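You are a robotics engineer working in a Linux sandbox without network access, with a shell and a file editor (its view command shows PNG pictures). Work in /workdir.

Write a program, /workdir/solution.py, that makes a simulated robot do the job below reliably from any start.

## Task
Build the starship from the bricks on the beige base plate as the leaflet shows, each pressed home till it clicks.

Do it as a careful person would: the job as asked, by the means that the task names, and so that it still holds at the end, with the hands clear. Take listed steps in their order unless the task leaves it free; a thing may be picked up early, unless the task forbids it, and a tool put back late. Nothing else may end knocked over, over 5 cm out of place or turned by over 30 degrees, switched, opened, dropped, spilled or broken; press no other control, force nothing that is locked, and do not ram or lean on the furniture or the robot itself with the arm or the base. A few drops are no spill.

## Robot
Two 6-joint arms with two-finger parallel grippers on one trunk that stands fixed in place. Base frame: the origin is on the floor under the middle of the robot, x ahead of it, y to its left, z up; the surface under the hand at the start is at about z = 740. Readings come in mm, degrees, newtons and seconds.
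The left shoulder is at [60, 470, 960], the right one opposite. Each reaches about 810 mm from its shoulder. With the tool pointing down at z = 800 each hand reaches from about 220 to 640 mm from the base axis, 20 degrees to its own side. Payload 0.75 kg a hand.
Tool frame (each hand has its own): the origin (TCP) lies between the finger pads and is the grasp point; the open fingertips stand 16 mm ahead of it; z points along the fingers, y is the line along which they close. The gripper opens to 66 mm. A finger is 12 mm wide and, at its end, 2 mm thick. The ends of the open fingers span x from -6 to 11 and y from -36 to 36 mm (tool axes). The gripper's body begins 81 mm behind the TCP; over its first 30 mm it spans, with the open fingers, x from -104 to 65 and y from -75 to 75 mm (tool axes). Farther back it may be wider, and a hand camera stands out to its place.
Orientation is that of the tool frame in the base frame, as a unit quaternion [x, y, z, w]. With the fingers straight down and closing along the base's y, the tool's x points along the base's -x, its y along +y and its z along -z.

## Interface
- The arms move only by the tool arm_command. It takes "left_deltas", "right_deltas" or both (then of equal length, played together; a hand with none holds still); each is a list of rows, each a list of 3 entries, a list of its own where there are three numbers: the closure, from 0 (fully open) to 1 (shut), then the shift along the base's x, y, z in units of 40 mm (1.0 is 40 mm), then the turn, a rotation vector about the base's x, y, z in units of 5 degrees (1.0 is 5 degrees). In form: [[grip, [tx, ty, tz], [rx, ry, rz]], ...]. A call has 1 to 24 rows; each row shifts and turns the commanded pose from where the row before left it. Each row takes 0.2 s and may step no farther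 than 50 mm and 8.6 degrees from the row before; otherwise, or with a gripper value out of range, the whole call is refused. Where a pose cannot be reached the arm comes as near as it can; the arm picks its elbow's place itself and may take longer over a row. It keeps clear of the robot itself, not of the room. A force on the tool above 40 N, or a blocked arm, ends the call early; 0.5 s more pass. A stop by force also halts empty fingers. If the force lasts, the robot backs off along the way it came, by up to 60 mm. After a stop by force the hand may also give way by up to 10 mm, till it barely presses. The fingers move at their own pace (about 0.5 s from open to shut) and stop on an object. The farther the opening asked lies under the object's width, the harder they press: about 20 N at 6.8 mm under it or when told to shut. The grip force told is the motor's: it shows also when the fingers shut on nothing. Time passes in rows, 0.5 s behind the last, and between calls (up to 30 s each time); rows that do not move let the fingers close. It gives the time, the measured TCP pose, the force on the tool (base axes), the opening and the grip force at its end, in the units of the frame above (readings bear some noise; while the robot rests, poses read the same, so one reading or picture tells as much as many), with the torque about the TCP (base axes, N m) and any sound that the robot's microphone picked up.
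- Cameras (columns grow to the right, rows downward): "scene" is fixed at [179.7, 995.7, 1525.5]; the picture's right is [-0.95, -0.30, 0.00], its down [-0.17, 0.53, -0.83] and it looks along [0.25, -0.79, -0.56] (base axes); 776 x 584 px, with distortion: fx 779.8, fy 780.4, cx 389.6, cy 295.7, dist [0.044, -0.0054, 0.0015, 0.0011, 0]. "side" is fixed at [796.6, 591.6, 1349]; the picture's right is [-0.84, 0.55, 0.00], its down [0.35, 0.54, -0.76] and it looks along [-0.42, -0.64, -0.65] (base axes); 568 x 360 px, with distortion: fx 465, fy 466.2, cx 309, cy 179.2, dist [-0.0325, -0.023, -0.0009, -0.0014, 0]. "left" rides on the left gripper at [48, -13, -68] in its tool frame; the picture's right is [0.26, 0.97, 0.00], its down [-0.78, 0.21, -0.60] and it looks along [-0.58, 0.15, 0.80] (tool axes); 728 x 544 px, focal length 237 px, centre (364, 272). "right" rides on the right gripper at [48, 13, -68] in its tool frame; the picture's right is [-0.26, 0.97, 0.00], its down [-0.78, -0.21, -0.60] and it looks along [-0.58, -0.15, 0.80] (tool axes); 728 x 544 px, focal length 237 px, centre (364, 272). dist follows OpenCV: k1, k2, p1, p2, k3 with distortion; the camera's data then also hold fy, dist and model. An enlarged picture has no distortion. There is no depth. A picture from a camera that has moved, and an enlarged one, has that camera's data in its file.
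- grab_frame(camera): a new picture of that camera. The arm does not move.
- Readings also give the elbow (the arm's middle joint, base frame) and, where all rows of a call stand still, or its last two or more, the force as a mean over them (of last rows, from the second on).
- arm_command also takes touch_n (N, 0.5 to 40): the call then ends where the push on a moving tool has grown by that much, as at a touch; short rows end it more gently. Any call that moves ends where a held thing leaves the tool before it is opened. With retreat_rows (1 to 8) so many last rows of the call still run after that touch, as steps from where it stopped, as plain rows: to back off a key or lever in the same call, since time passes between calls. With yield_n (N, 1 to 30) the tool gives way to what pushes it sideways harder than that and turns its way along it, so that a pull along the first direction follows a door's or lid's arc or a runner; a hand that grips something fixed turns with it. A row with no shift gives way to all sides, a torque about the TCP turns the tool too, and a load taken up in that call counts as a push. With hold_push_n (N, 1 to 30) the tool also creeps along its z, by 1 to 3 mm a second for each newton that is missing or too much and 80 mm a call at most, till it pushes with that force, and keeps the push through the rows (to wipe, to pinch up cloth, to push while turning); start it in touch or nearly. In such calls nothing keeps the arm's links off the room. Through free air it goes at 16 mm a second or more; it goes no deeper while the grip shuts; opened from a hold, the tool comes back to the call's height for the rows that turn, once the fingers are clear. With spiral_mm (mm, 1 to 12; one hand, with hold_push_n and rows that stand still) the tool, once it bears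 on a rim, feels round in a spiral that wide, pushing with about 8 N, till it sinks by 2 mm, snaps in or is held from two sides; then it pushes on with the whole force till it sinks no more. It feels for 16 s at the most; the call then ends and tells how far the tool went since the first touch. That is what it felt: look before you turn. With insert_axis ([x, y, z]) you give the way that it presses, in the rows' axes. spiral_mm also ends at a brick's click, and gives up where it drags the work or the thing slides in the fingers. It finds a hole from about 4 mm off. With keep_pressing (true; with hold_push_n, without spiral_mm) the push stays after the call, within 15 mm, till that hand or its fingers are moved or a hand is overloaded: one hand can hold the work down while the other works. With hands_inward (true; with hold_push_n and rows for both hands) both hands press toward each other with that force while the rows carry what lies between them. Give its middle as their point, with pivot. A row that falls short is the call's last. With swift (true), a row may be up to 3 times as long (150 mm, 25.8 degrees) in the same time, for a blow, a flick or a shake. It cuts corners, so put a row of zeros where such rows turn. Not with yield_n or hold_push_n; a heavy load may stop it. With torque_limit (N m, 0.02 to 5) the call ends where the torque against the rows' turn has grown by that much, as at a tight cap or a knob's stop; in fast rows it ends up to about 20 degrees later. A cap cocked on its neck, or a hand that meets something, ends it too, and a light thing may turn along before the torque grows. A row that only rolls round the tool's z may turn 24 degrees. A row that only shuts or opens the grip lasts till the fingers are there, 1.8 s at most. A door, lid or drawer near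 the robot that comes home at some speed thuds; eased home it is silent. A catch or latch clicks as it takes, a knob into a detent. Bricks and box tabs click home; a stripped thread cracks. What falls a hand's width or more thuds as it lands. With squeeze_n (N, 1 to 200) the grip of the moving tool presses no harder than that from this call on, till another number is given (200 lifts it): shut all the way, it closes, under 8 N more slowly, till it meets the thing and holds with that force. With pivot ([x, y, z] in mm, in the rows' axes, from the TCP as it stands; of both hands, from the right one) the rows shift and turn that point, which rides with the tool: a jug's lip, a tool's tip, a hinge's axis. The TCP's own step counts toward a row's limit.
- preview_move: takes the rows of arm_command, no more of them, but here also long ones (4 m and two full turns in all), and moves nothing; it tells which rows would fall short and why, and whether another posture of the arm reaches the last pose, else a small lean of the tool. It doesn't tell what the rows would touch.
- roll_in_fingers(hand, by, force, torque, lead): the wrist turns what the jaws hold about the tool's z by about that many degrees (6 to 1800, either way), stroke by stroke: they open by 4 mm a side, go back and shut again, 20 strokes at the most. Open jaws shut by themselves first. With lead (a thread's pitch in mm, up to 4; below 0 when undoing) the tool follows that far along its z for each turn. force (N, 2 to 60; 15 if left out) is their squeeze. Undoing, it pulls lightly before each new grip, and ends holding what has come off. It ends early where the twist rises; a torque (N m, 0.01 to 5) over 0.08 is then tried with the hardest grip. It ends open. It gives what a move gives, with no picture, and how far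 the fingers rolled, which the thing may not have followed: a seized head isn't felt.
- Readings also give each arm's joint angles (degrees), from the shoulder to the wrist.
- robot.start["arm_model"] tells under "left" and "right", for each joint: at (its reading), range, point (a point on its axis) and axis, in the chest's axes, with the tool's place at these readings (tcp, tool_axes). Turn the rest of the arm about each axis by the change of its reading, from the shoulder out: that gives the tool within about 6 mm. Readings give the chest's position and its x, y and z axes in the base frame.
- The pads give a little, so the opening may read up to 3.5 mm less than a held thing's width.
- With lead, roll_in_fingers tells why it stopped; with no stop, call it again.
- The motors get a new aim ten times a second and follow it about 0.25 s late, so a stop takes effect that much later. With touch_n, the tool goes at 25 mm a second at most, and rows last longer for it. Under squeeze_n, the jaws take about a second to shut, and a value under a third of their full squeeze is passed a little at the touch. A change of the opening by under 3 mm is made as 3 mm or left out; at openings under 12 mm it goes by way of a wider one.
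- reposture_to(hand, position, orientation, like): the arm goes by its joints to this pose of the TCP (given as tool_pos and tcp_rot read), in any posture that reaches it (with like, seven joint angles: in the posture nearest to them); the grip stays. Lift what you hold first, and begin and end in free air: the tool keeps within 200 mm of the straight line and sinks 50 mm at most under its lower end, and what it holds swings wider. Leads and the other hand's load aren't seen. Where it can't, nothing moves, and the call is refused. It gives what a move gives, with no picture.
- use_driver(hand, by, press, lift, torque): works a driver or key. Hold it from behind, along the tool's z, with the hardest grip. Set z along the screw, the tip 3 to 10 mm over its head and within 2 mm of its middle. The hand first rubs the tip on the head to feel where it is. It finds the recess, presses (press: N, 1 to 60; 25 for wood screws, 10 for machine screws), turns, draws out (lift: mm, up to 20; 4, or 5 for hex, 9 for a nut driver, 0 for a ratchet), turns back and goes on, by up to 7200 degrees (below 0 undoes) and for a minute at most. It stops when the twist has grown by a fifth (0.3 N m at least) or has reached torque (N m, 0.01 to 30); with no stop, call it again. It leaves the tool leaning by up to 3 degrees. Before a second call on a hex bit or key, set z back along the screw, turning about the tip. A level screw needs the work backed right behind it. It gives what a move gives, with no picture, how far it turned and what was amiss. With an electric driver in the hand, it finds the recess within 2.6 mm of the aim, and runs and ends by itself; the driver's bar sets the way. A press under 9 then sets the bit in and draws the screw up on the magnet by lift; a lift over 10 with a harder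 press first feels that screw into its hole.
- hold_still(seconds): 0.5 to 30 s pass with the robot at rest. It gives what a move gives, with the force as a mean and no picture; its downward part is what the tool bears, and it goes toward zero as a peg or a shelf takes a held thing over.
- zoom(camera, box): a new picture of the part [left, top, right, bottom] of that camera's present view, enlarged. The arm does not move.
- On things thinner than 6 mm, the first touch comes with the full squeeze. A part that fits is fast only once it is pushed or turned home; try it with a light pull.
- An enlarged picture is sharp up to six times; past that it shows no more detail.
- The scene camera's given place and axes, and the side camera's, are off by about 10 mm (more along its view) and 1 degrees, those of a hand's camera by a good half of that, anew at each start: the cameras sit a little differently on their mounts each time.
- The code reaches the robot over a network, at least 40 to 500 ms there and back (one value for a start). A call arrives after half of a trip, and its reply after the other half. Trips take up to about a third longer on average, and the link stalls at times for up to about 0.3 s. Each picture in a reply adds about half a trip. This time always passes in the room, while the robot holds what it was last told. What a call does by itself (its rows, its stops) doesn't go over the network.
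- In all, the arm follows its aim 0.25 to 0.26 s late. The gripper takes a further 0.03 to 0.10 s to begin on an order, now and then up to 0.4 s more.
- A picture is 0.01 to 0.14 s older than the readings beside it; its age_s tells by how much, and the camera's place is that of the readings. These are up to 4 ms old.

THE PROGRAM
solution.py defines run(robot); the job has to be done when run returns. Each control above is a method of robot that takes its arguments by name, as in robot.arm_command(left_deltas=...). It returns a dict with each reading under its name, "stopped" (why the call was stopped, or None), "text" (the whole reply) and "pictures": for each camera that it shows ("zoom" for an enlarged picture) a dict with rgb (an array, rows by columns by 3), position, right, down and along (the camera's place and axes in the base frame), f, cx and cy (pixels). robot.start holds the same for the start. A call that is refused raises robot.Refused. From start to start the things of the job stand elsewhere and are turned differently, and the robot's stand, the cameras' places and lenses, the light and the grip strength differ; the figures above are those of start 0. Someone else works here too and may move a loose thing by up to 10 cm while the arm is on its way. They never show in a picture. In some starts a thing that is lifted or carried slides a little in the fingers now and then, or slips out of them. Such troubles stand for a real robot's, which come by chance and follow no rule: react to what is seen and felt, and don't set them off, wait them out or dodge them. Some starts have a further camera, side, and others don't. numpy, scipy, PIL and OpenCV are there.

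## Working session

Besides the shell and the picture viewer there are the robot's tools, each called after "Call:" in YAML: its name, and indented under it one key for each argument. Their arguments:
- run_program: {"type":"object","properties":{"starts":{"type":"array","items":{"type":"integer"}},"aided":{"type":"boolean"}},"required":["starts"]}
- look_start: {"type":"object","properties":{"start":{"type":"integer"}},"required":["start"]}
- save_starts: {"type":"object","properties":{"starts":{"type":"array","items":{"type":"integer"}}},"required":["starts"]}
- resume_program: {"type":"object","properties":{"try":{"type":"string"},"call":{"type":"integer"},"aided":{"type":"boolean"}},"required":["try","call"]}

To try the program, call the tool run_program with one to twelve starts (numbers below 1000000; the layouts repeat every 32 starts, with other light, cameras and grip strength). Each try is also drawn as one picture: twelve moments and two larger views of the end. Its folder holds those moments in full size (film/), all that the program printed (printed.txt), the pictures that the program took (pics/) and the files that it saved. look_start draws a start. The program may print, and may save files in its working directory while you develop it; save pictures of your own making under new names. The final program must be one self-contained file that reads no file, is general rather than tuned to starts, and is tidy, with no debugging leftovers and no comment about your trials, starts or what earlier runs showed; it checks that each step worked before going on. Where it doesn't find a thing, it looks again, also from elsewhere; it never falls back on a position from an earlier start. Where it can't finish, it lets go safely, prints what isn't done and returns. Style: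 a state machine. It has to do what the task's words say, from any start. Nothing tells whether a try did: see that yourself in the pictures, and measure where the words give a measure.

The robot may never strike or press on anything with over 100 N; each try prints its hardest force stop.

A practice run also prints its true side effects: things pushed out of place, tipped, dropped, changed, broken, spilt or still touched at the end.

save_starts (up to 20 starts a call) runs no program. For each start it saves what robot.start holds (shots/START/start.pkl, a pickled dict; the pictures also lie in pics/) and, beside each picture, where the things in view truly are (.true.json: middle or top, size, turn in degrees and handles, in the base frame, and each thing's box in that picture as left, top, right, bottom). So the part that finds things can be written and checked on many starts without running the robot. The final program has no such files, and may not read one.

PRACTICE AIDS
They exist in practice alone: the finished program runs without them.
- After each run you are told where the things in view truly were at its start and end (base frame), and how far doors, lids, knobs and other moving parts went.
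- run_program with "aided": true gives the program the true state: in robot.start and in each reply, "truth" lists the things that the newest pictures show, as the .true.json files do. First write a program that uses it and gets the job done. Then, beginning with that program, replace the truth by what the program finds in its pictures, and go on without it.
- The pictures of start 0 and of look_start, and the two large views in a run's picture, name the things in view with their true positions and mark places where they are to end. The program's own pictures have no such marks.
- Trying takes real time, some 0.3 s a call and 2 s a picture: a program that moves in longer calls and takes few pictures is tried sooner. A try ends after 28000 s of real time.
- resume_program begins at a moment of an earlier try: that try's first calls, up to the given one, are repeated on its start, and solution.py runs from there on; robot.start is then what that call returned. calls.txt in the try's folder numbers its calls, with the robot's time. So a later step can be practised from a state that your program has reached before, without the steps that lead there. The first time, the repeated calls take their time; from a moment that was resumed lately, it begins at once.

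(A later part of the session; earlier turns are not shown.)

```bash
cd /workdir; wc -l src/*.py; cat src/h_build.py | head -420
```

```text
    91 src/a_base.py
   156 src/b_shapes.py
   259 src/c_picture.py
   388 src/d_arm.py
   235 src/e_finding.py
   366 src/f_chart.py
   288 src/g_plan.py
   622 src/h_build.py
  2405 total


# ---------------------------------------------------------------------------
# The state machine
# ---------------------------------------------------------------------------

TIME_LIMIT = 6000.0
CELLS = [np.array([x, y, BOARD_Z]) for y, xs in ((-450, (320, 480, 640)), (-150, (640, 480, 320)),
                                                 (150, (320, 480, 640)), (450, (640, 480, 320))) for x in xs]
FARTHEST = 780.0            # from a shoulder, that a brick can be taken
BOTTOM = -Z * HEIGHT / 2
ENGAGED = 1.0               # how high a brick stands on its studs once they have entered it
DIPPED = 1.4                # how low its pivot is once the corner has dipped between them


def around(point, half_x, half_y):
    return point + box_corners((-half_x, -half_y, 0), (half_x, half_y, 0))


def backed_off(tool, distance):
    """The tool raised square to the line along which its fingers close."""
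    return shifted(tool, distance * unit(Z - tool[:3, 1] * tool[2, 1]))


class Seat:
    """How a brick stands to its place on the plate, in the frame of that place."""

    def __init__(self, place, brick, eye):
        self.pose = inverse(place) @ brick
        self.height = self.offset(BOTTOM)[2]
        angles = turn_of(self.pose[:3, :3])
        self.yaw, self.tilt = angles[2], np.linalg.norm(angles[:2])
        self.sight = apply(self.pose, BOTTOM) - apply(inverse(place), eye)

    def offset(self, point):
        return apply(self.pose, point) - point

    def misfit(self, height):
        """Its sideways offset if it stands that high; a picture tells depth less well than the rest."""
        return np.linalg.norm((self.offset(BOTTOM) - self.sight * (self.height - height) / self.sight[2])[:2])


class Builder:
    """Each state is a method that returns the next state:

    calibrate_cameras > calibrate_arms > survey > identify > lay_out > choose > inspect > grasp > weigh, then either
    set_down > choose, or approach > land > hook > level > press > release > verify (> tamp > verify) > accept > choose.
    A brick that isn't where it should be leads to lost, or search, > survey; the last part or try leads to finish.
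    """

    def __init__(self, robot):
        self.sounds, self.tries = Counter(), Counter()      # both since the last part was done
        self.arms = [Arm(robot, side, self.sounds) for side in ("left", "right")]
        self.arm, self.scene = self.arms[0], Scene()
        self.planner = Planner(self.scene, self.arms)
        self.cells, self.suspects, self.spots = CELLS, [], []       # where to look: roughly, at any rate, if need be
        self.home = self.last_place = self.plan = self.correction = None
        self.held = self.cell = self.corner = self.seat = self.touched_at = None
        self.on_studs = False       # the held brick may have taken hold of studs
        self.unsure = False         # a brick has popped loose, and a later click may be its own

    def run(self):
        state = self.calibrate_cameras
        while state is not None:
            try:
                state = state()
            except Dropped:
                state = self.dropped
            except (self.arm.robot.Refused, ValueError, cv2.error):
                state = self.recover if self.again("recover", 6) else None
            if state is not None and self.arm.reply["time"] > TIME_LIMIT:
                state = self.finish
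        for part in LEAFLET:
            if part not in self.scene.built:
                print(f"Not done: {part}.")

    def again(self, name, limit):
        """Counts a try; tells whether it is within the limit."""
        self.tries[name] += 1
        return self.tries[name] <= limit

    @property
    def clicked(self):
        return self.sounds["click"] > self.sounds["pop"]

    # ---- Moving and looking ----

    def travel(self, target):
        load = [apply(self.held, self.plan.brick.shape.extremes)] if self.arm.loaded else []
        return any(self.arm.travel(target, self.scene.ceiling, load, clearance) for clearance in (20.0, 60.0))

    def park(self):
        target = pose(tool_rotation(0), (300, 400 * self.arm.sign, 980))
        if self.arm.tool[2, 3] < 900:
            self.travel(target)
        self.arm.swing(target)

    def use(self, arm):
        if arm is not self.arm:
            self.park()
            self.arm = arm

    def nearest_arm(self, point):
        return min(self.arms, key=lambda arm: np.linalg.norm(point - arm.chain.shoulder) - 15 * (arm is self.arm))

    def face(self, point, distance, tilt=12, swing=0.0):
        """Takes the hand camera to where it sees a point from this distance, clear of the fingers."""
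        arm, tools = self.arm, []
        for angle in range(tilt, 56, 3):
            rotation = tool_rotation(arm.chain.bearing(point) + swing, angle)
            tools.append(pose(rotation, point - rotation @ (distance * turn(-Y * 12) @ Z + arm.mount[:3, 3])))
        if not arm.loaded:
            arm.set_opening(FULL_OPENING)
        self.travel(tools[(arm.chain.strain(np.array(tools)).clip(max=HOPELESS) + 0.3 * np.arange(len(tools))).argmin()])

    def look(self, points):
        """A picture around the points, without the brick in the hand."""
        picture = self.arm.look(points)
        if self.arm.loaded:
            picture = picture.without([apply(self.arm.tool @ self.held, self.plan.brick.shape.extremes)], 0.5)
        return picture

    def find_plate(self):
        """Looks for the plate near its last place, then farther off. Returns the picture that shows it, or None."""
        scene = self.scene
        for distance, reach, swing in ((210, 25, 0), (330, 110, 0), (330, 110, -35), (330, 110, 35)):
            self.face(scene.plate[:3, 3], distance, swing=swing)
            picture = self.look(around(scene.plate[:3, 3], 70 + reach, 70 + reach))
            fit = search_plate(picture, scene.parts(), levelled(scene.plate), reach)
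            if fit.share > 0.5 and fit.outline > 0.5:
                if np.linalg.norm(difference(fit.pose, scene.plate)[:2]) > 30:
                    self.home = levelled(fit.pose)
                scene.plate = fit.pose
                return picture
        return None

    def track(self, picture, guess):
        """Follows the plate in a picture from close by."""
        parts = self.scene.parts()
        fit = count_studs(picture, parts, track_plate(picture, parts, guess), guess)
        if fit.share < 0.55 or fit.outline < 0.55:
            fit = max(fit, search_plate(picture, parts, guess, 20), key=lambda f: f.score)
        if fit.share > 0.42:
            self.scene.plate = fit.pose
        return fit.share > 0.42

    def measure_hold(self, guesses=(), blockers=()):
        """Finds from a close-up how the brick sits in the fingers; without guesses, whether it has slid in them."""
        arm, brick = self.arm, self.plan.brick
        picture = arm.look(apply(arm.tool @ self.held, 1.5 * brick.shape.corners)).unmasked()
        blockers, starts = [*arm.fingers(0.8), *blockers], guesses or [self.held]
        before = rate_pose(picture, [(brick.shape, np.eye(4))], arm.tool @ self.held, blockers)
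        steps = [np.zeros(6)] + [sign * step for step in np.diag([2.5, 0, 2.5, 0, 8, 0])[[0, 2, 4]] for sign in (1, -1)]
        fit = Fit(before.pose)
        for step, start in itertools.product(steps, starts):
            fit = max(fit, fit_brick(picture, brick, arm.tool @ nudged(start, step), blockers), key=lambda f: f.score)
            if not guesses and fit.share > brick.share - 0.08:
                break
        if fit.share > 0.4 and (guesses or fit.share > before.share + 0.04):
            self.held, brick.share = inverse(arm.tool) @ fit.pose, fit.share
        return fit.share > 0.4

    def watch(self, wide=False):
        """Measures the held brick against its place on the plate."""
        arm, scene, guess = self.arm, self.scene, self.scene.plate
        if self.touched_at is not None:
            guess = shifted(guess, (apply(arm.tool @ self.held, BOTTOM) - self.touched_at) * (0.5, 0.5, 0))
        near = pose(turn(Z * heading_of(-arm.tool[:3, 0])), apply(guess @ self.cell, BOTTOM))
        region = apply(guess, PLATE_CORNERS) if wide else apply(near, box_corners((-55, -48, 0), (25, 48, 0)))
        picture = self.look(region)
        seen = self.track(picture, guess) & self.measure_hold(blockers=scene.blockers())
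        self.seat = Seat(scene.plate @ self.cell, arm.tool @ self.held, picture.eye)
        self.touched_at = apply(arm.tool @ self.held, BOTTOM) if self.seat.height < 8 else None
        return seen

    def over_cell(self, height, outward, lean=1.0):
        """The tool's pose with the brick leaning on its low corner, which is so far above and outside its place."""
        leaned = leaning(self.plan.brick.shape, self.corner, lean)
        return self.scene.plate @ self.cell @ shifted(leaned, np.r_[outward * self.corner, height]) @ inverse(self.held)

    def pry(self):
        """Rolls the held brick off the studs, toward the plate's middle; bearing down keeps the plate flat."""
        arm, brick = self.arm, self.arm.tool @ self.held
        if self.on_studs:
            self.on_studs = False
            side = np.copysign(1, (self.scene.plate[:3, 3] - brick[:3, 3]) @ brick[:3, 1])
            edge = apply(self.held, BOTTOM + Y * side * self.plan.brick.shape.high[1])
            arm.push(8, edge, pause=0)
            arm.turn_about(edge, np.outer((4, 8, 13, 18, 18, 18), -side * brick[:3, 0]))
            arm.push(0, edge)

    def plate_rose(self, height):
        """Whether the plate has come along with a brick that was lifted so high."""
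        scene = self.scene
        picture = self.look(apply(scene.plate, PLATE_CORNERS))
        stayed, rose = (track_plate(picture, scene.parts(), shifted(scene.plate, Z * lift)) for lift in (0, height))
        return rose.share > max(stayed.share, 0.42)

    def seen_in_place(self, picture):
        scene, brick = self.scene, self.plan.brick
        brick.pose = scene.plate @ self.cell
        fit = fit_brick(picture, brick, brick.pose, scene.blockers())
        self.seat = Seat(brick.pose, fit.pose, picture.eye)
        return fit.share > 0.4 and self.seat.misfit(0.5) < 1.5 and abs(self.seat.yaw) < 6 and self.seat.tilt < 8

    def let_go(self, opening):
        arm = self.arm
        arm.loaded = self.on_studs = False
        arm.move_fingers(min(opening, FULL_OPENING), squeeze_n=200)
        arm.glide(backed_off(arm.tool, 40), stride=10, learn=False)

    def note_brick(self, picture, spot, reach, known=None, leaning=()):
        """Puts the brick that a picture shows near a spot on record, in place of the known one. Returns it or None."""
        scene = self.scene
        brick = scene.identify(picture, spot, reach, known, leaning if known is None else [known.shape])
        if known in scene.bricks:
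            scene.bricks.remove(known)
        if brick is None:
            self.last_place = spot
            return None
        if known is not None:
            brick.moves, brick.failed = known.moves, known.failed
        seen, brick.pose = brick.pose, scene.rested(brick, picture.eye)
        self.correction = seen[:3, 3] - brick.pose[:3, 3]
        scene.bricks.append(brick)
        return brick

    def note_released(self):
        """Looks where the brick lies that the hand has just let go."""
        brick = self.plan.brick
        brick.moves += 1
        place = brick.pose[:3, 3]
        found = self.note_brick(self.arm.look(around(place, 50, 50)), place, 20, brick)
        return self.choose if found else self.lost

    def glance(self, spots):
        """Notes the bricks that are in plain view at these spots, looking at several from one place."""
        scene = self.scene
        while spots := [spot for spot in spots if not scene.explains(spot)]:
            first = min(spots, key=lambda spot: np.linalg.norm(spot - self.arm.tool[:3, 3])
                        + 1000 * (self.nearest_arm(spot) is not self.arm))
            group = [spot for spot in spots if np.linalg.norm(spot - first) < 150]
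            spots = [spot for spot in spots if np.linalg.norm(spot - first) >= 150]
            self.use(self.nearest_arm(first))
            self.face((np.min(group, axis=0) + np.max(group, axis=0)) / 2, 240)
            for spot in itertools.filterfalse(scene.explains, group):
                picture = self.arm.look(around(spot, 50, 50))
                brick = self.note_brick(picture, spot, 20)
                if brick and not picture.shows(apply(brick.pose, brick.shape.outline + 7 * unit(brick.shape.outline))).all():
                    scene.bricks.remove(brick)

    def strays(self):
        """The spots where something loose lies on the plate."""
        self.use(self.nearest_arm(self.scene.plate[:3, 3]))
        picture = self.find_plate()
        return [] if picture is None else self.scene.strays(picture)

    # ---- States: getting to know the robot and the table ----

    def calibrate_cameras(self):
        for self.arm in self.arms:
            self.park()
        for self.arm in self.arms:
            for heading in (0, 40, -40):
                self.arm.swing(pose(tool_rotation(heading, 0.4 * abs(heading)), (300, 400 * self.arm.sign, 980)))
                if self.arm.calibrate_camera():
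                    break
        return self.calibrate_arms

    def calibrate_arms(self):
        """Both arms look at the plate from several sides; their joint readings are corrected to agree."""
        if not self.again("calibrate", 4):
            return self.finish
        scene, views, misfits = self.scene, [], []
        scene.plate, turned = None, 20 * (self.tries["calibrate"] - 1)
        for arm in sorted(self.arms, key=lambda arm: arm is not self.arm):
            self.use(arm)
            arm.set_opening(FULL_OPENING)
            self.travel(pose(tool_rotation((turned - 30) * arm.sign, 10), (430 - 2 * turned, 100 * arm.sign, 1030)))
            spotted = spot_plate(arm.zoom([0, 0, *arm.lens.size]))
            if spotted is not None and scene.plate is not None:
                spotted = max(spotted @ yawed((0, 90, 180, 270)), key=lambda p: p[:3, 0] @ scene.plate[:3, 0])
            scene.plate = scene.plate if spotted is None else spotted
            if scene.plate is None:
                return self.calibrate_arms
            for distance, tilt, swing in ((290, 0, 0), (210, 10, -40), (210, 10, 40), (240, 30, 0), (180, -10, 0)):
                reach = 20 if sum(view[0] is arm for view in views) > 1 else 40
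                self.face(scene.plate[:3, 3], distance, tilt, swing)
                picture = arm.look(apply(scene.plate, PLATE_CORNERS * (0.9 + reach / 100)))
                fit = search_plate(picture, scene.parts(), scene.plate, reach)
                if fit.share > 0.5:
                    views.append((arm, arm.joints, inverse(picture.camera) @ fit.pose))
                    scene.plate, misfits = calibrate_joints(self.arms, views, scene.plate)
        if min(sum(view[0] is arm for view in views) for arm in self.arms) < 3 or np.median(misfits) > 3.5:
            return self.calibrate_arms
        return self.survey

    def survey(self):
        """Charts the table, or a part of it, and marks the spots where something small lies."""
        scene, chart, searches = self.scene, Chart(), self.tries["search"]
        for cell in sorted(self.cells, key=lambda cell: cell[1] * self.arm.sign < 0):
            self.use(self.nearest_arm(cell))
            self.face(cell, 330, 0, -(0.5, 0.0, 1.0)[searches % 3] * self.arm.chain.bearing(cell))
            chart.add(self.arm.look(around(cell, 125, 160)), cell)
        if self.cells is CELLS:
            scene.take_over(chart)
        if scene.board is None:
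            return self.search
        ignored = scene.clutter | scene.taken(4) | chart.filled(apply(scene.plate, PLATE.corners), 8)
        spots = [scene.on_ground(spot) for spot in chart.spots(ignored, 0.05 if searches < 2 else 0.02)[:45]]
        self.spots = [spot for spot in spots if np.linalg.norm(spot - self.nearest_arm(spot).chain.shoulder) < FARTHEST]
        return self.identify

    def identify(self):
        """Finds out what lies at the spots. Those that stay unclear get a close look while a brick is missing."""
        scene, searches = self.scene, self.tries["search"]
        if self.home is None and not searches:
            self.glance(self.spots)
        on_ship = [scene.on_top(apply(scene.plate, part.cell[:3, 3])) for part in scene.built[::-1] if searches]
        for index, spot in enumerate(self.suspects + self.spots + on_ship):
            if (index < len(self.suspects) or scene.missing()) and not scene.explains(spot):
                self.use(self.nearest_arm(spot))
                self.face(spot, 170, swing=(0, -30, 30)[searches % 3])
                self.note_brick(self.arm.look(around(spot, 50, 50)), spot, 20, leaning=scene.missing())
        if self.home is not None:
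            return self.choose
        return self.search if not searches and any(map(scene.surplus, LEAFLET)) else self.lay_out

    def lay_out(self):
        """Chooses which way the ship points on the plate, and where the plate is kept while it is built."""
        self.scene.plate, self.home = self.planner.lay_out()
        return self.choose

    def lost(self):
        """Looks for a brick around the place where it was last."""
        scene, place = self.scene, self.last_place
        if not self.again("lost", 8):
            return self.search
        self.cells, self.suspects = [np.r_[place[:2], BOARD_Z]], []
        if np.linalg.norm((place - scene.plate[:3, 3])[:2]) < 150:
            self.suspects = self.strays()
        self.suspects.append(scene.on_top(place))
        return self.survey

    def search(self):
        """Looks everywhere for what is missing; what is doubtful, and every other time all, is identified afresh."""
        if not self.again("search", 5):
            return self.finish
        scene = self.scene
        doubtful = [brick for brick in scene.bricks if self.tries["search"] % 2 == 0 or scene.surplus(brick) > 0]
        scene.bricks = [brick for brick in scene.bricks if brick not in doubtful]
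        self.cells = CELLS
        self.suspects = self.strays() + sorted((brick.pose[:3, 3] for brick in doubtful), key=lambda place: place[1])
        return self.survey

    # ---- States: taking a brick ----

    def choose(self):
        """Picks the easiest part of the step that is due, unless another brick has to be moved first."""
        scene = self.scene
        left = [part for part in LEAFLET if part not in scene.built]
        if not left or not self.again("choose", 25):
            return self.finish
        options = [(brick, part) for part in left for brick in scene.bricks
                   if part.step == left[0].step and same_kind(brick, part)]
        strays = [brick for brick in scene.bricks if scene.on_plate(brick)]
        if strays:
            options = [option for option in options if strays == [option[0]]] or [(brick, None) for brick in strays]
        plans = [plan for plan in itertools.starmap(self.planner.picking, options) if plan.cost < np.inf]
        if not plans or scene.surplus(plans[0].brick) > 0 and self.tries["search"] < 1:
            return self.search
        self.plan = min(plans, key=lambda plan: plan.cost + 0.3 * (plan.arm is not self.arm) + 30 * max(0.75 - plan.brick.share, 0))
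        if self.plan.cramped and self.again("clear", 3):
            plans = [self.planner.picking(brick, None) for brick in scene.neighbours(self.plan.brick)]
            self.plan = min([plan for plan in plans if plan.cost < np.inf and not plan.cramped],
                            key=lambda plan: plan.cost, default=self.plan)
        self.tries["inspect"] = 0
        return self.inspect

    def inspect(self):
        """Makes sure of the brick from just above it, and plans the grip anew."""
        plan, place = self.plan, self.plan.brick.pose[:3, 3]
        self.use(plan.arm)
        self.arm.set_opening(min(max(plan.opening, 44.0), FULL_OPENING))
        if not self.travel(backed_off(plan.brick.pose @ plan.askew, 32)):
            plan.brick.failed.append(plan.brick.pose @ plan.askew)
        brick = self.note_brick(self.arm.look(around(place, 42, 42)), place, 16, plan.brick)
        if brick is None:
            return self.lost
        if not same_kind(brick, plan.brick) or self.scene.on_plate(brick) != self.scene.on_plate(plan.brick):
            return self.choose
        self.plan = self.planner.picking(brick, plan.part, self.arm)
        if self.plan.cost == np.inf or self.plan.cramped > plan.cramped:
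            return self.choose
        change = difference(brick.pose @ self.plan.askew, plan.brick.pose @ plan.askew)
        if self.plan.arm is self.arm and np.linalg.norm(change[3:]) < 20:
            return self.grasp
        return self.inspect if self.again("inspect", 3) else self.choose

    def grasp(self):
        plan, arm, brick = self.plan, self.arm, self.plan.brick
        seen = shifted(brick.pose, self.correction)
        arm.glide(backed_off(seen @ plan.askew, 28), pause=0)
        arm.move_fingers(min(plan.opening, FULL_OPENING))
        for height in (13.0, 1.0):
            if not arm.glide(backed_off(seen @ plan.askew, height), stride=5):
                return self.missed
            fit = fit_brick(arm.look(apply(seen, 1.6 * brick.shape.corners)).unmasked(), brick, seen, arm.fingers())
            if fit.share < 0.4:
                return self.missed
            seen = pose(seen[:3, :3], fit.pose[:3, 3])
        arm.settle(seen @ plan.askew, TIPS, np.array([2.0, 2.0, 0.9, 3, 3, 5]), rounds=5)
        arm.move_fingers(0.0)
        if arm.opening < 7:
            return self.missed
        self.held, self.correction = inverse(plan.held), inverse(arm.tool) @ seen
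        self.scene.bricks.remove(brick)
        arm.loaded, self.on_studs = True, self.scene.on_plate(brick) and brick.pose[2, 2] > 0.99
        return self.weigh
```

```bash
cd /workdir; sed -n 421,900p src/h_build.py
```

```text
    def missed(self):
        plan = self.plan
        plan.brick.failed.append(plan.brick.pose @ plan.askew)
        self.let_go(plan.opening)
        return self.note_released()

    def weigh(self):
        """Lifts the brick, sees how it sits in the fingers, and decides whether it can be pressed on like that."""
        plan, arm, brick = self.plan, self.arm, self.plan.brick
        taken_at, from_studs = arm.tool, self.on_studs
        self.pry()
        arm.glide_through([shifted(arm.tool, Z * 6), shifted(taken_at, Z * 28)], stride=7)
        if from_studs and self.plate_rose(28) or not self.measure_hold([self.held, self.correction]):
            arm.glide(taken_at, stride=7)
            return self.missed
        if plan.part is None:
            return self.set_down
        cost, self.cell = (column[0] for column in self.planner.placing(arm, inverse(self.held)[None], plan.part))
        if cost > SET_DOWN and cost > self.planner.setting_down(arm, brick, self.held, plan.part)[0]:
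            return self.set_down
        self.tries["approach"] = self.tries["land"] = self.tries["tamp"] = 0
        return self.approach

    def set_down(self):
        """Puts the brick on a free spot, turned so that it is easier to take from there."""
        arm, brick = self.arm, self.plan.brick
        self.pry()
        target = self.planner.setting_down(arm, brick, self.held, self.plan.part)[1]
        if not self.travel(shifted(target, Z * 14)) and self.again("set down", 3):
            brick.failed.append(target)
            return self.set_down
        arm.glide(shifted(target, -Z), stride=4, learn=False)
        brick.pose = arm.tool @ self.held
        self.let_go(arm.opening + 12)
        brick.pose = self.scene.fallen(brick)
        return self.note_released()

    def dropped(self):
        """The brick has left the fingers: it is looked for below them."""
        self.last_place = apply(self.arm.tool, self.held[:3, 3])
        self.let_go(RELEASE_OPENING)
        return self.lost

    # ---- States: pressing it on ----

    def approach(self):
        """Brings the brick over its place and finds the plate beneath it."""
        self.pry()
        self.touched_at = None
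        self.corner = self.planner.low_corners(self.arm, self.held, self.plan.part, self.cell)[0]
        if self.again("approach", 4):
            self.travel(self.over_cell(26, 2.0))
            if self.watch(wide=True):
                return self.land
            if self.find_plate() is not None:
                return self.approach
        return self.regrip

    def regrip(self):
        """The brick doesn't go on with this grip, so another will be preferred."""
        self.planner.failed.append(self.scene.plate @ self.cell @ inverse(self.held))
        return self.set_down

    def land(self):
        """Comes down leaning, so that the low corner dips between the studs a little outside its place."""
        arm, self.touched_at, self.tries["hook"] = self.arm, None, 0
        if not self.again("land", 5):
            return self.regrip
        self.pry()
        corners = self.planner.low_corners(arm, self.held, self.plan.part, self.cell)
        self.corner = corners[(self.tries["land"] - 1) // 2 % len(corners)]
        clear = 1.1 + 1.6 * np.abs(self.scene.away_from_neighbour(self.plan.part) @ self.cell[:3, :2])
        if self.tries["land"] > 1:
            arm.glide_through([shifted(arm.tool, Z * 6), self.over_cell(20, clear)], stride=6)
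            if not self.watch():
                return self.approach
        arm.glide(self.over_cell(8, clear), stride=4)
        arm.glide_through([self.over_cell(4, clear), self.over_cell(-1.2, np.minimum(clear, 1.4))], stride=2.7, learn=False)
        return self.hook if self.watch() else self.approach

    def hook(self):
        """Draws the low corner in against its stud; if it hasn't dipped, it is first moved over the gap."""
        pivot = pivot_of(self.plan.brick.shape, self.corner)
        offset = self.seat.offset(pivot)
        outward, dipped = offset[:2] * self.corner, offset[2] < DIPPED
        if dipped and np.abs(outward + 0.05).max() < 0.45 + 0.13 * self.tries["hook"]:
            return self.level
        if offset[2] > 4.5 or np.abs(outward).max() > 4.5 or not self.again("hook", 5):
            return self.land
        goal = np.minimum(outward, 0) - 0.9 if dipped and outward.min() > -0.6 else 0.9
        self.arm.slide(apply(self.held, pivot), (self.scene.plate @ self.cell)[:3, :2] @ ((goal - outward) * self.corner))
        return self.hook if self.watch() else self.approach

    def level(self):
        """Rights the brick about its low corner under a light load, and twists it if the studs don't enter."""
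        arm, shape, self.on_studs = self.arm, self.plan.brick.shape, True
        arm.glide_through([self.over_cell(-3.0, -0.5, lean) for lean in np.linspace(1, 0, 7)], learn=False)
        for twists_left in (2, 1, 0):
            if not self.watch():
                return self.approach
            if self.seat.misfit(ENGAGED) < 0.45 and abs(self.seat.yaw) < 1.3 and self.seat.height < 1.5:
                return self.press
            if self.clicked and self.seat.misfit(0.5) < 1.5:
                return self.release
            if self.seat.misfit(STUD_HEIGHT) > 1.1 or self.seat.height > 3:
                break
            if twists_left:
                arm.wiggle(apply(self.held, BOTTOM), Z * (6 - 0.7 * shape.length), -Z * self.seat.yaw)
        return self.press if self.seat.misfit(ENGAGED) < 0.45 and self.seat.height < 2 else self.land

    def press(self):
        """Bears down on the brick till it clicks, is well on its studs, or slides in the fingers."""
        arm, held, point = self.arm, self.held, apply(self.held, BOTTOM)
        for force in (15, 21):
            if self.clicked or not arm.push(force, point) or self.clicked or not self.watch():
                break
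            if self.seat.height > 1.3 and (force > 15 or self.seat.misfit(STUD_HEIGHT) > 0.6):
                arm.push(2, point)
                return self.land
            if np.linalg.norm(difference(self.held, held)[:3]) > 1.0 or self.seat.height < 0.8 < self.plan.brick.shape.length - 2:
                break
        arm.push(2, point)
        return self.release

    def release(self):
        """Lets go; if the plate has wandered, it is first slid back by the brick, in a grip too light to pry."""
        arm, scene, brick = self.arm, self.scene, self.plan.brick
        drift = difference(self.home, scene.plate) * (1, 1, 0, 0, 0, 1)
        if max(np.linalg.norm(drift[:2]) / 12, abs(drift[5]) / 7) > (1 if self.cell[2, 3] < HEIGHT else 2):
            on_hand = inverse(arm.tool) @ scene.plate
            arm.move_fingers(0.0, squeeze_n=6)
            arm.glide(nudged(scene.plate, drift + (0, 0, 1.5, 0, 0, 0)) @ inverse(on_hand), stride=3, learn=False)
            scene.plate = arm.tool @ on_hand
        brick.pose = arm.tool @ self.held
        self.let_go(RELEASE_OPENING + 2 * (brick.shape.form == "round"))
        return self.verify

    def verify(self):
        """A part is done when it has clicked and is seen in its place."""
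        scene, brick = self.scene, self.plan.brick
        picture = self.arm.look(apply(scene.plate, PLATE_CORNERS))
        if not (self.track(picture.without([apply(brick.pose, brick.shape.extremes)], 1.0), scene.plate)
                and self.seen_in_place(picture)):
            picture = self.find_plate()
            if picture is None:
                return self.finish
            if not self.seen_in_place(picture):
                return self.note_released()
        return self.accept if self.clicked and (self.tries["tamp"] or not self.unsure) else self.tamp

    def tamp(self):
        """Presses on the brick with the fingertips, rocking them; after a pop, also on the parts around it."""
        arm, scene = self.arm, self.scene
        ways = self.planner.tampings(arm, self.plan.part, self.cell, scene.built if self.sounds["pop"] else [])
        if not self.again("tamp", len(ways)):
            return self.accept if self.sounds["click"] else self.note_released()
        tool, point, forces = ways[self.tries["tamp"] - 1]
        step = arm.miss(scene.plate @ tool, point)
        if np.linalg.norm(step[:3]) > 60 or np.linalg.norm(step[3:]) > 25:
            self.travel(shifted(scene.plate @ tool, Z * 34))
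            self.track(arm.look(apply(scene.plate, PLATE_CORNERS)), scene.plate)
        target, clicks = scene.plate @ tool, self.sounds["click"]
        arm.move_fingers(TAMP_OPENING)
        arm.glide_through([shifted(target, Z * 20), shifted(target, Z * 7)], stride=8)
        arm.settle(shifted(target, Z * 5), point, np.array([1.2, 1.2, 2.5, 3, 3, 5]), rounds=4)
        arm.glide(shifted(target, -Z * 2.5), stride=3, learn=False)
        for force in forces:
            if not arm.push(force, point) or self.sounds["click"] > clicks:
                break
            if not arm.wiggle(point, 5 * np.cross(target[:3, 1], Z)) or self.sounds["click"] > clicks:
                break
        arm.push(0, point, pause=0)
        arm.glide(shifted(target, Z * 20), stride=12, learn=False, pause=0)
        arm.set_opening(44.0)
        self.travel(backed_off(scene.plate @ self.cell @ inverse(self.held), 40))
        return self.verify

    def accept(self):
        self.scene.built.append(self.plan.part)
        self.unsure |= not self.clicked
        for record in (self.sounds, self.tries, self.planner.failed):
            record.clear()
        return self.choose

    def recover(self):
        """A move was refused or a picture made no sense: what is held is put down, and the table is looked over."""
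        self.arm.aim_guessed = True
        if self.tries["recover"] > 3:
            return self.finish
        if self.arm.loaded:
            return self.set_down
        return self.calibrate_arms if self.home is None else self.search

    def finish(self):
        """Puts down what is held and takes the hands away."""
        while self.arm.loaded:
            self.set_down()
        self.park()


def run(robot):
    Builder(robot).run()
```

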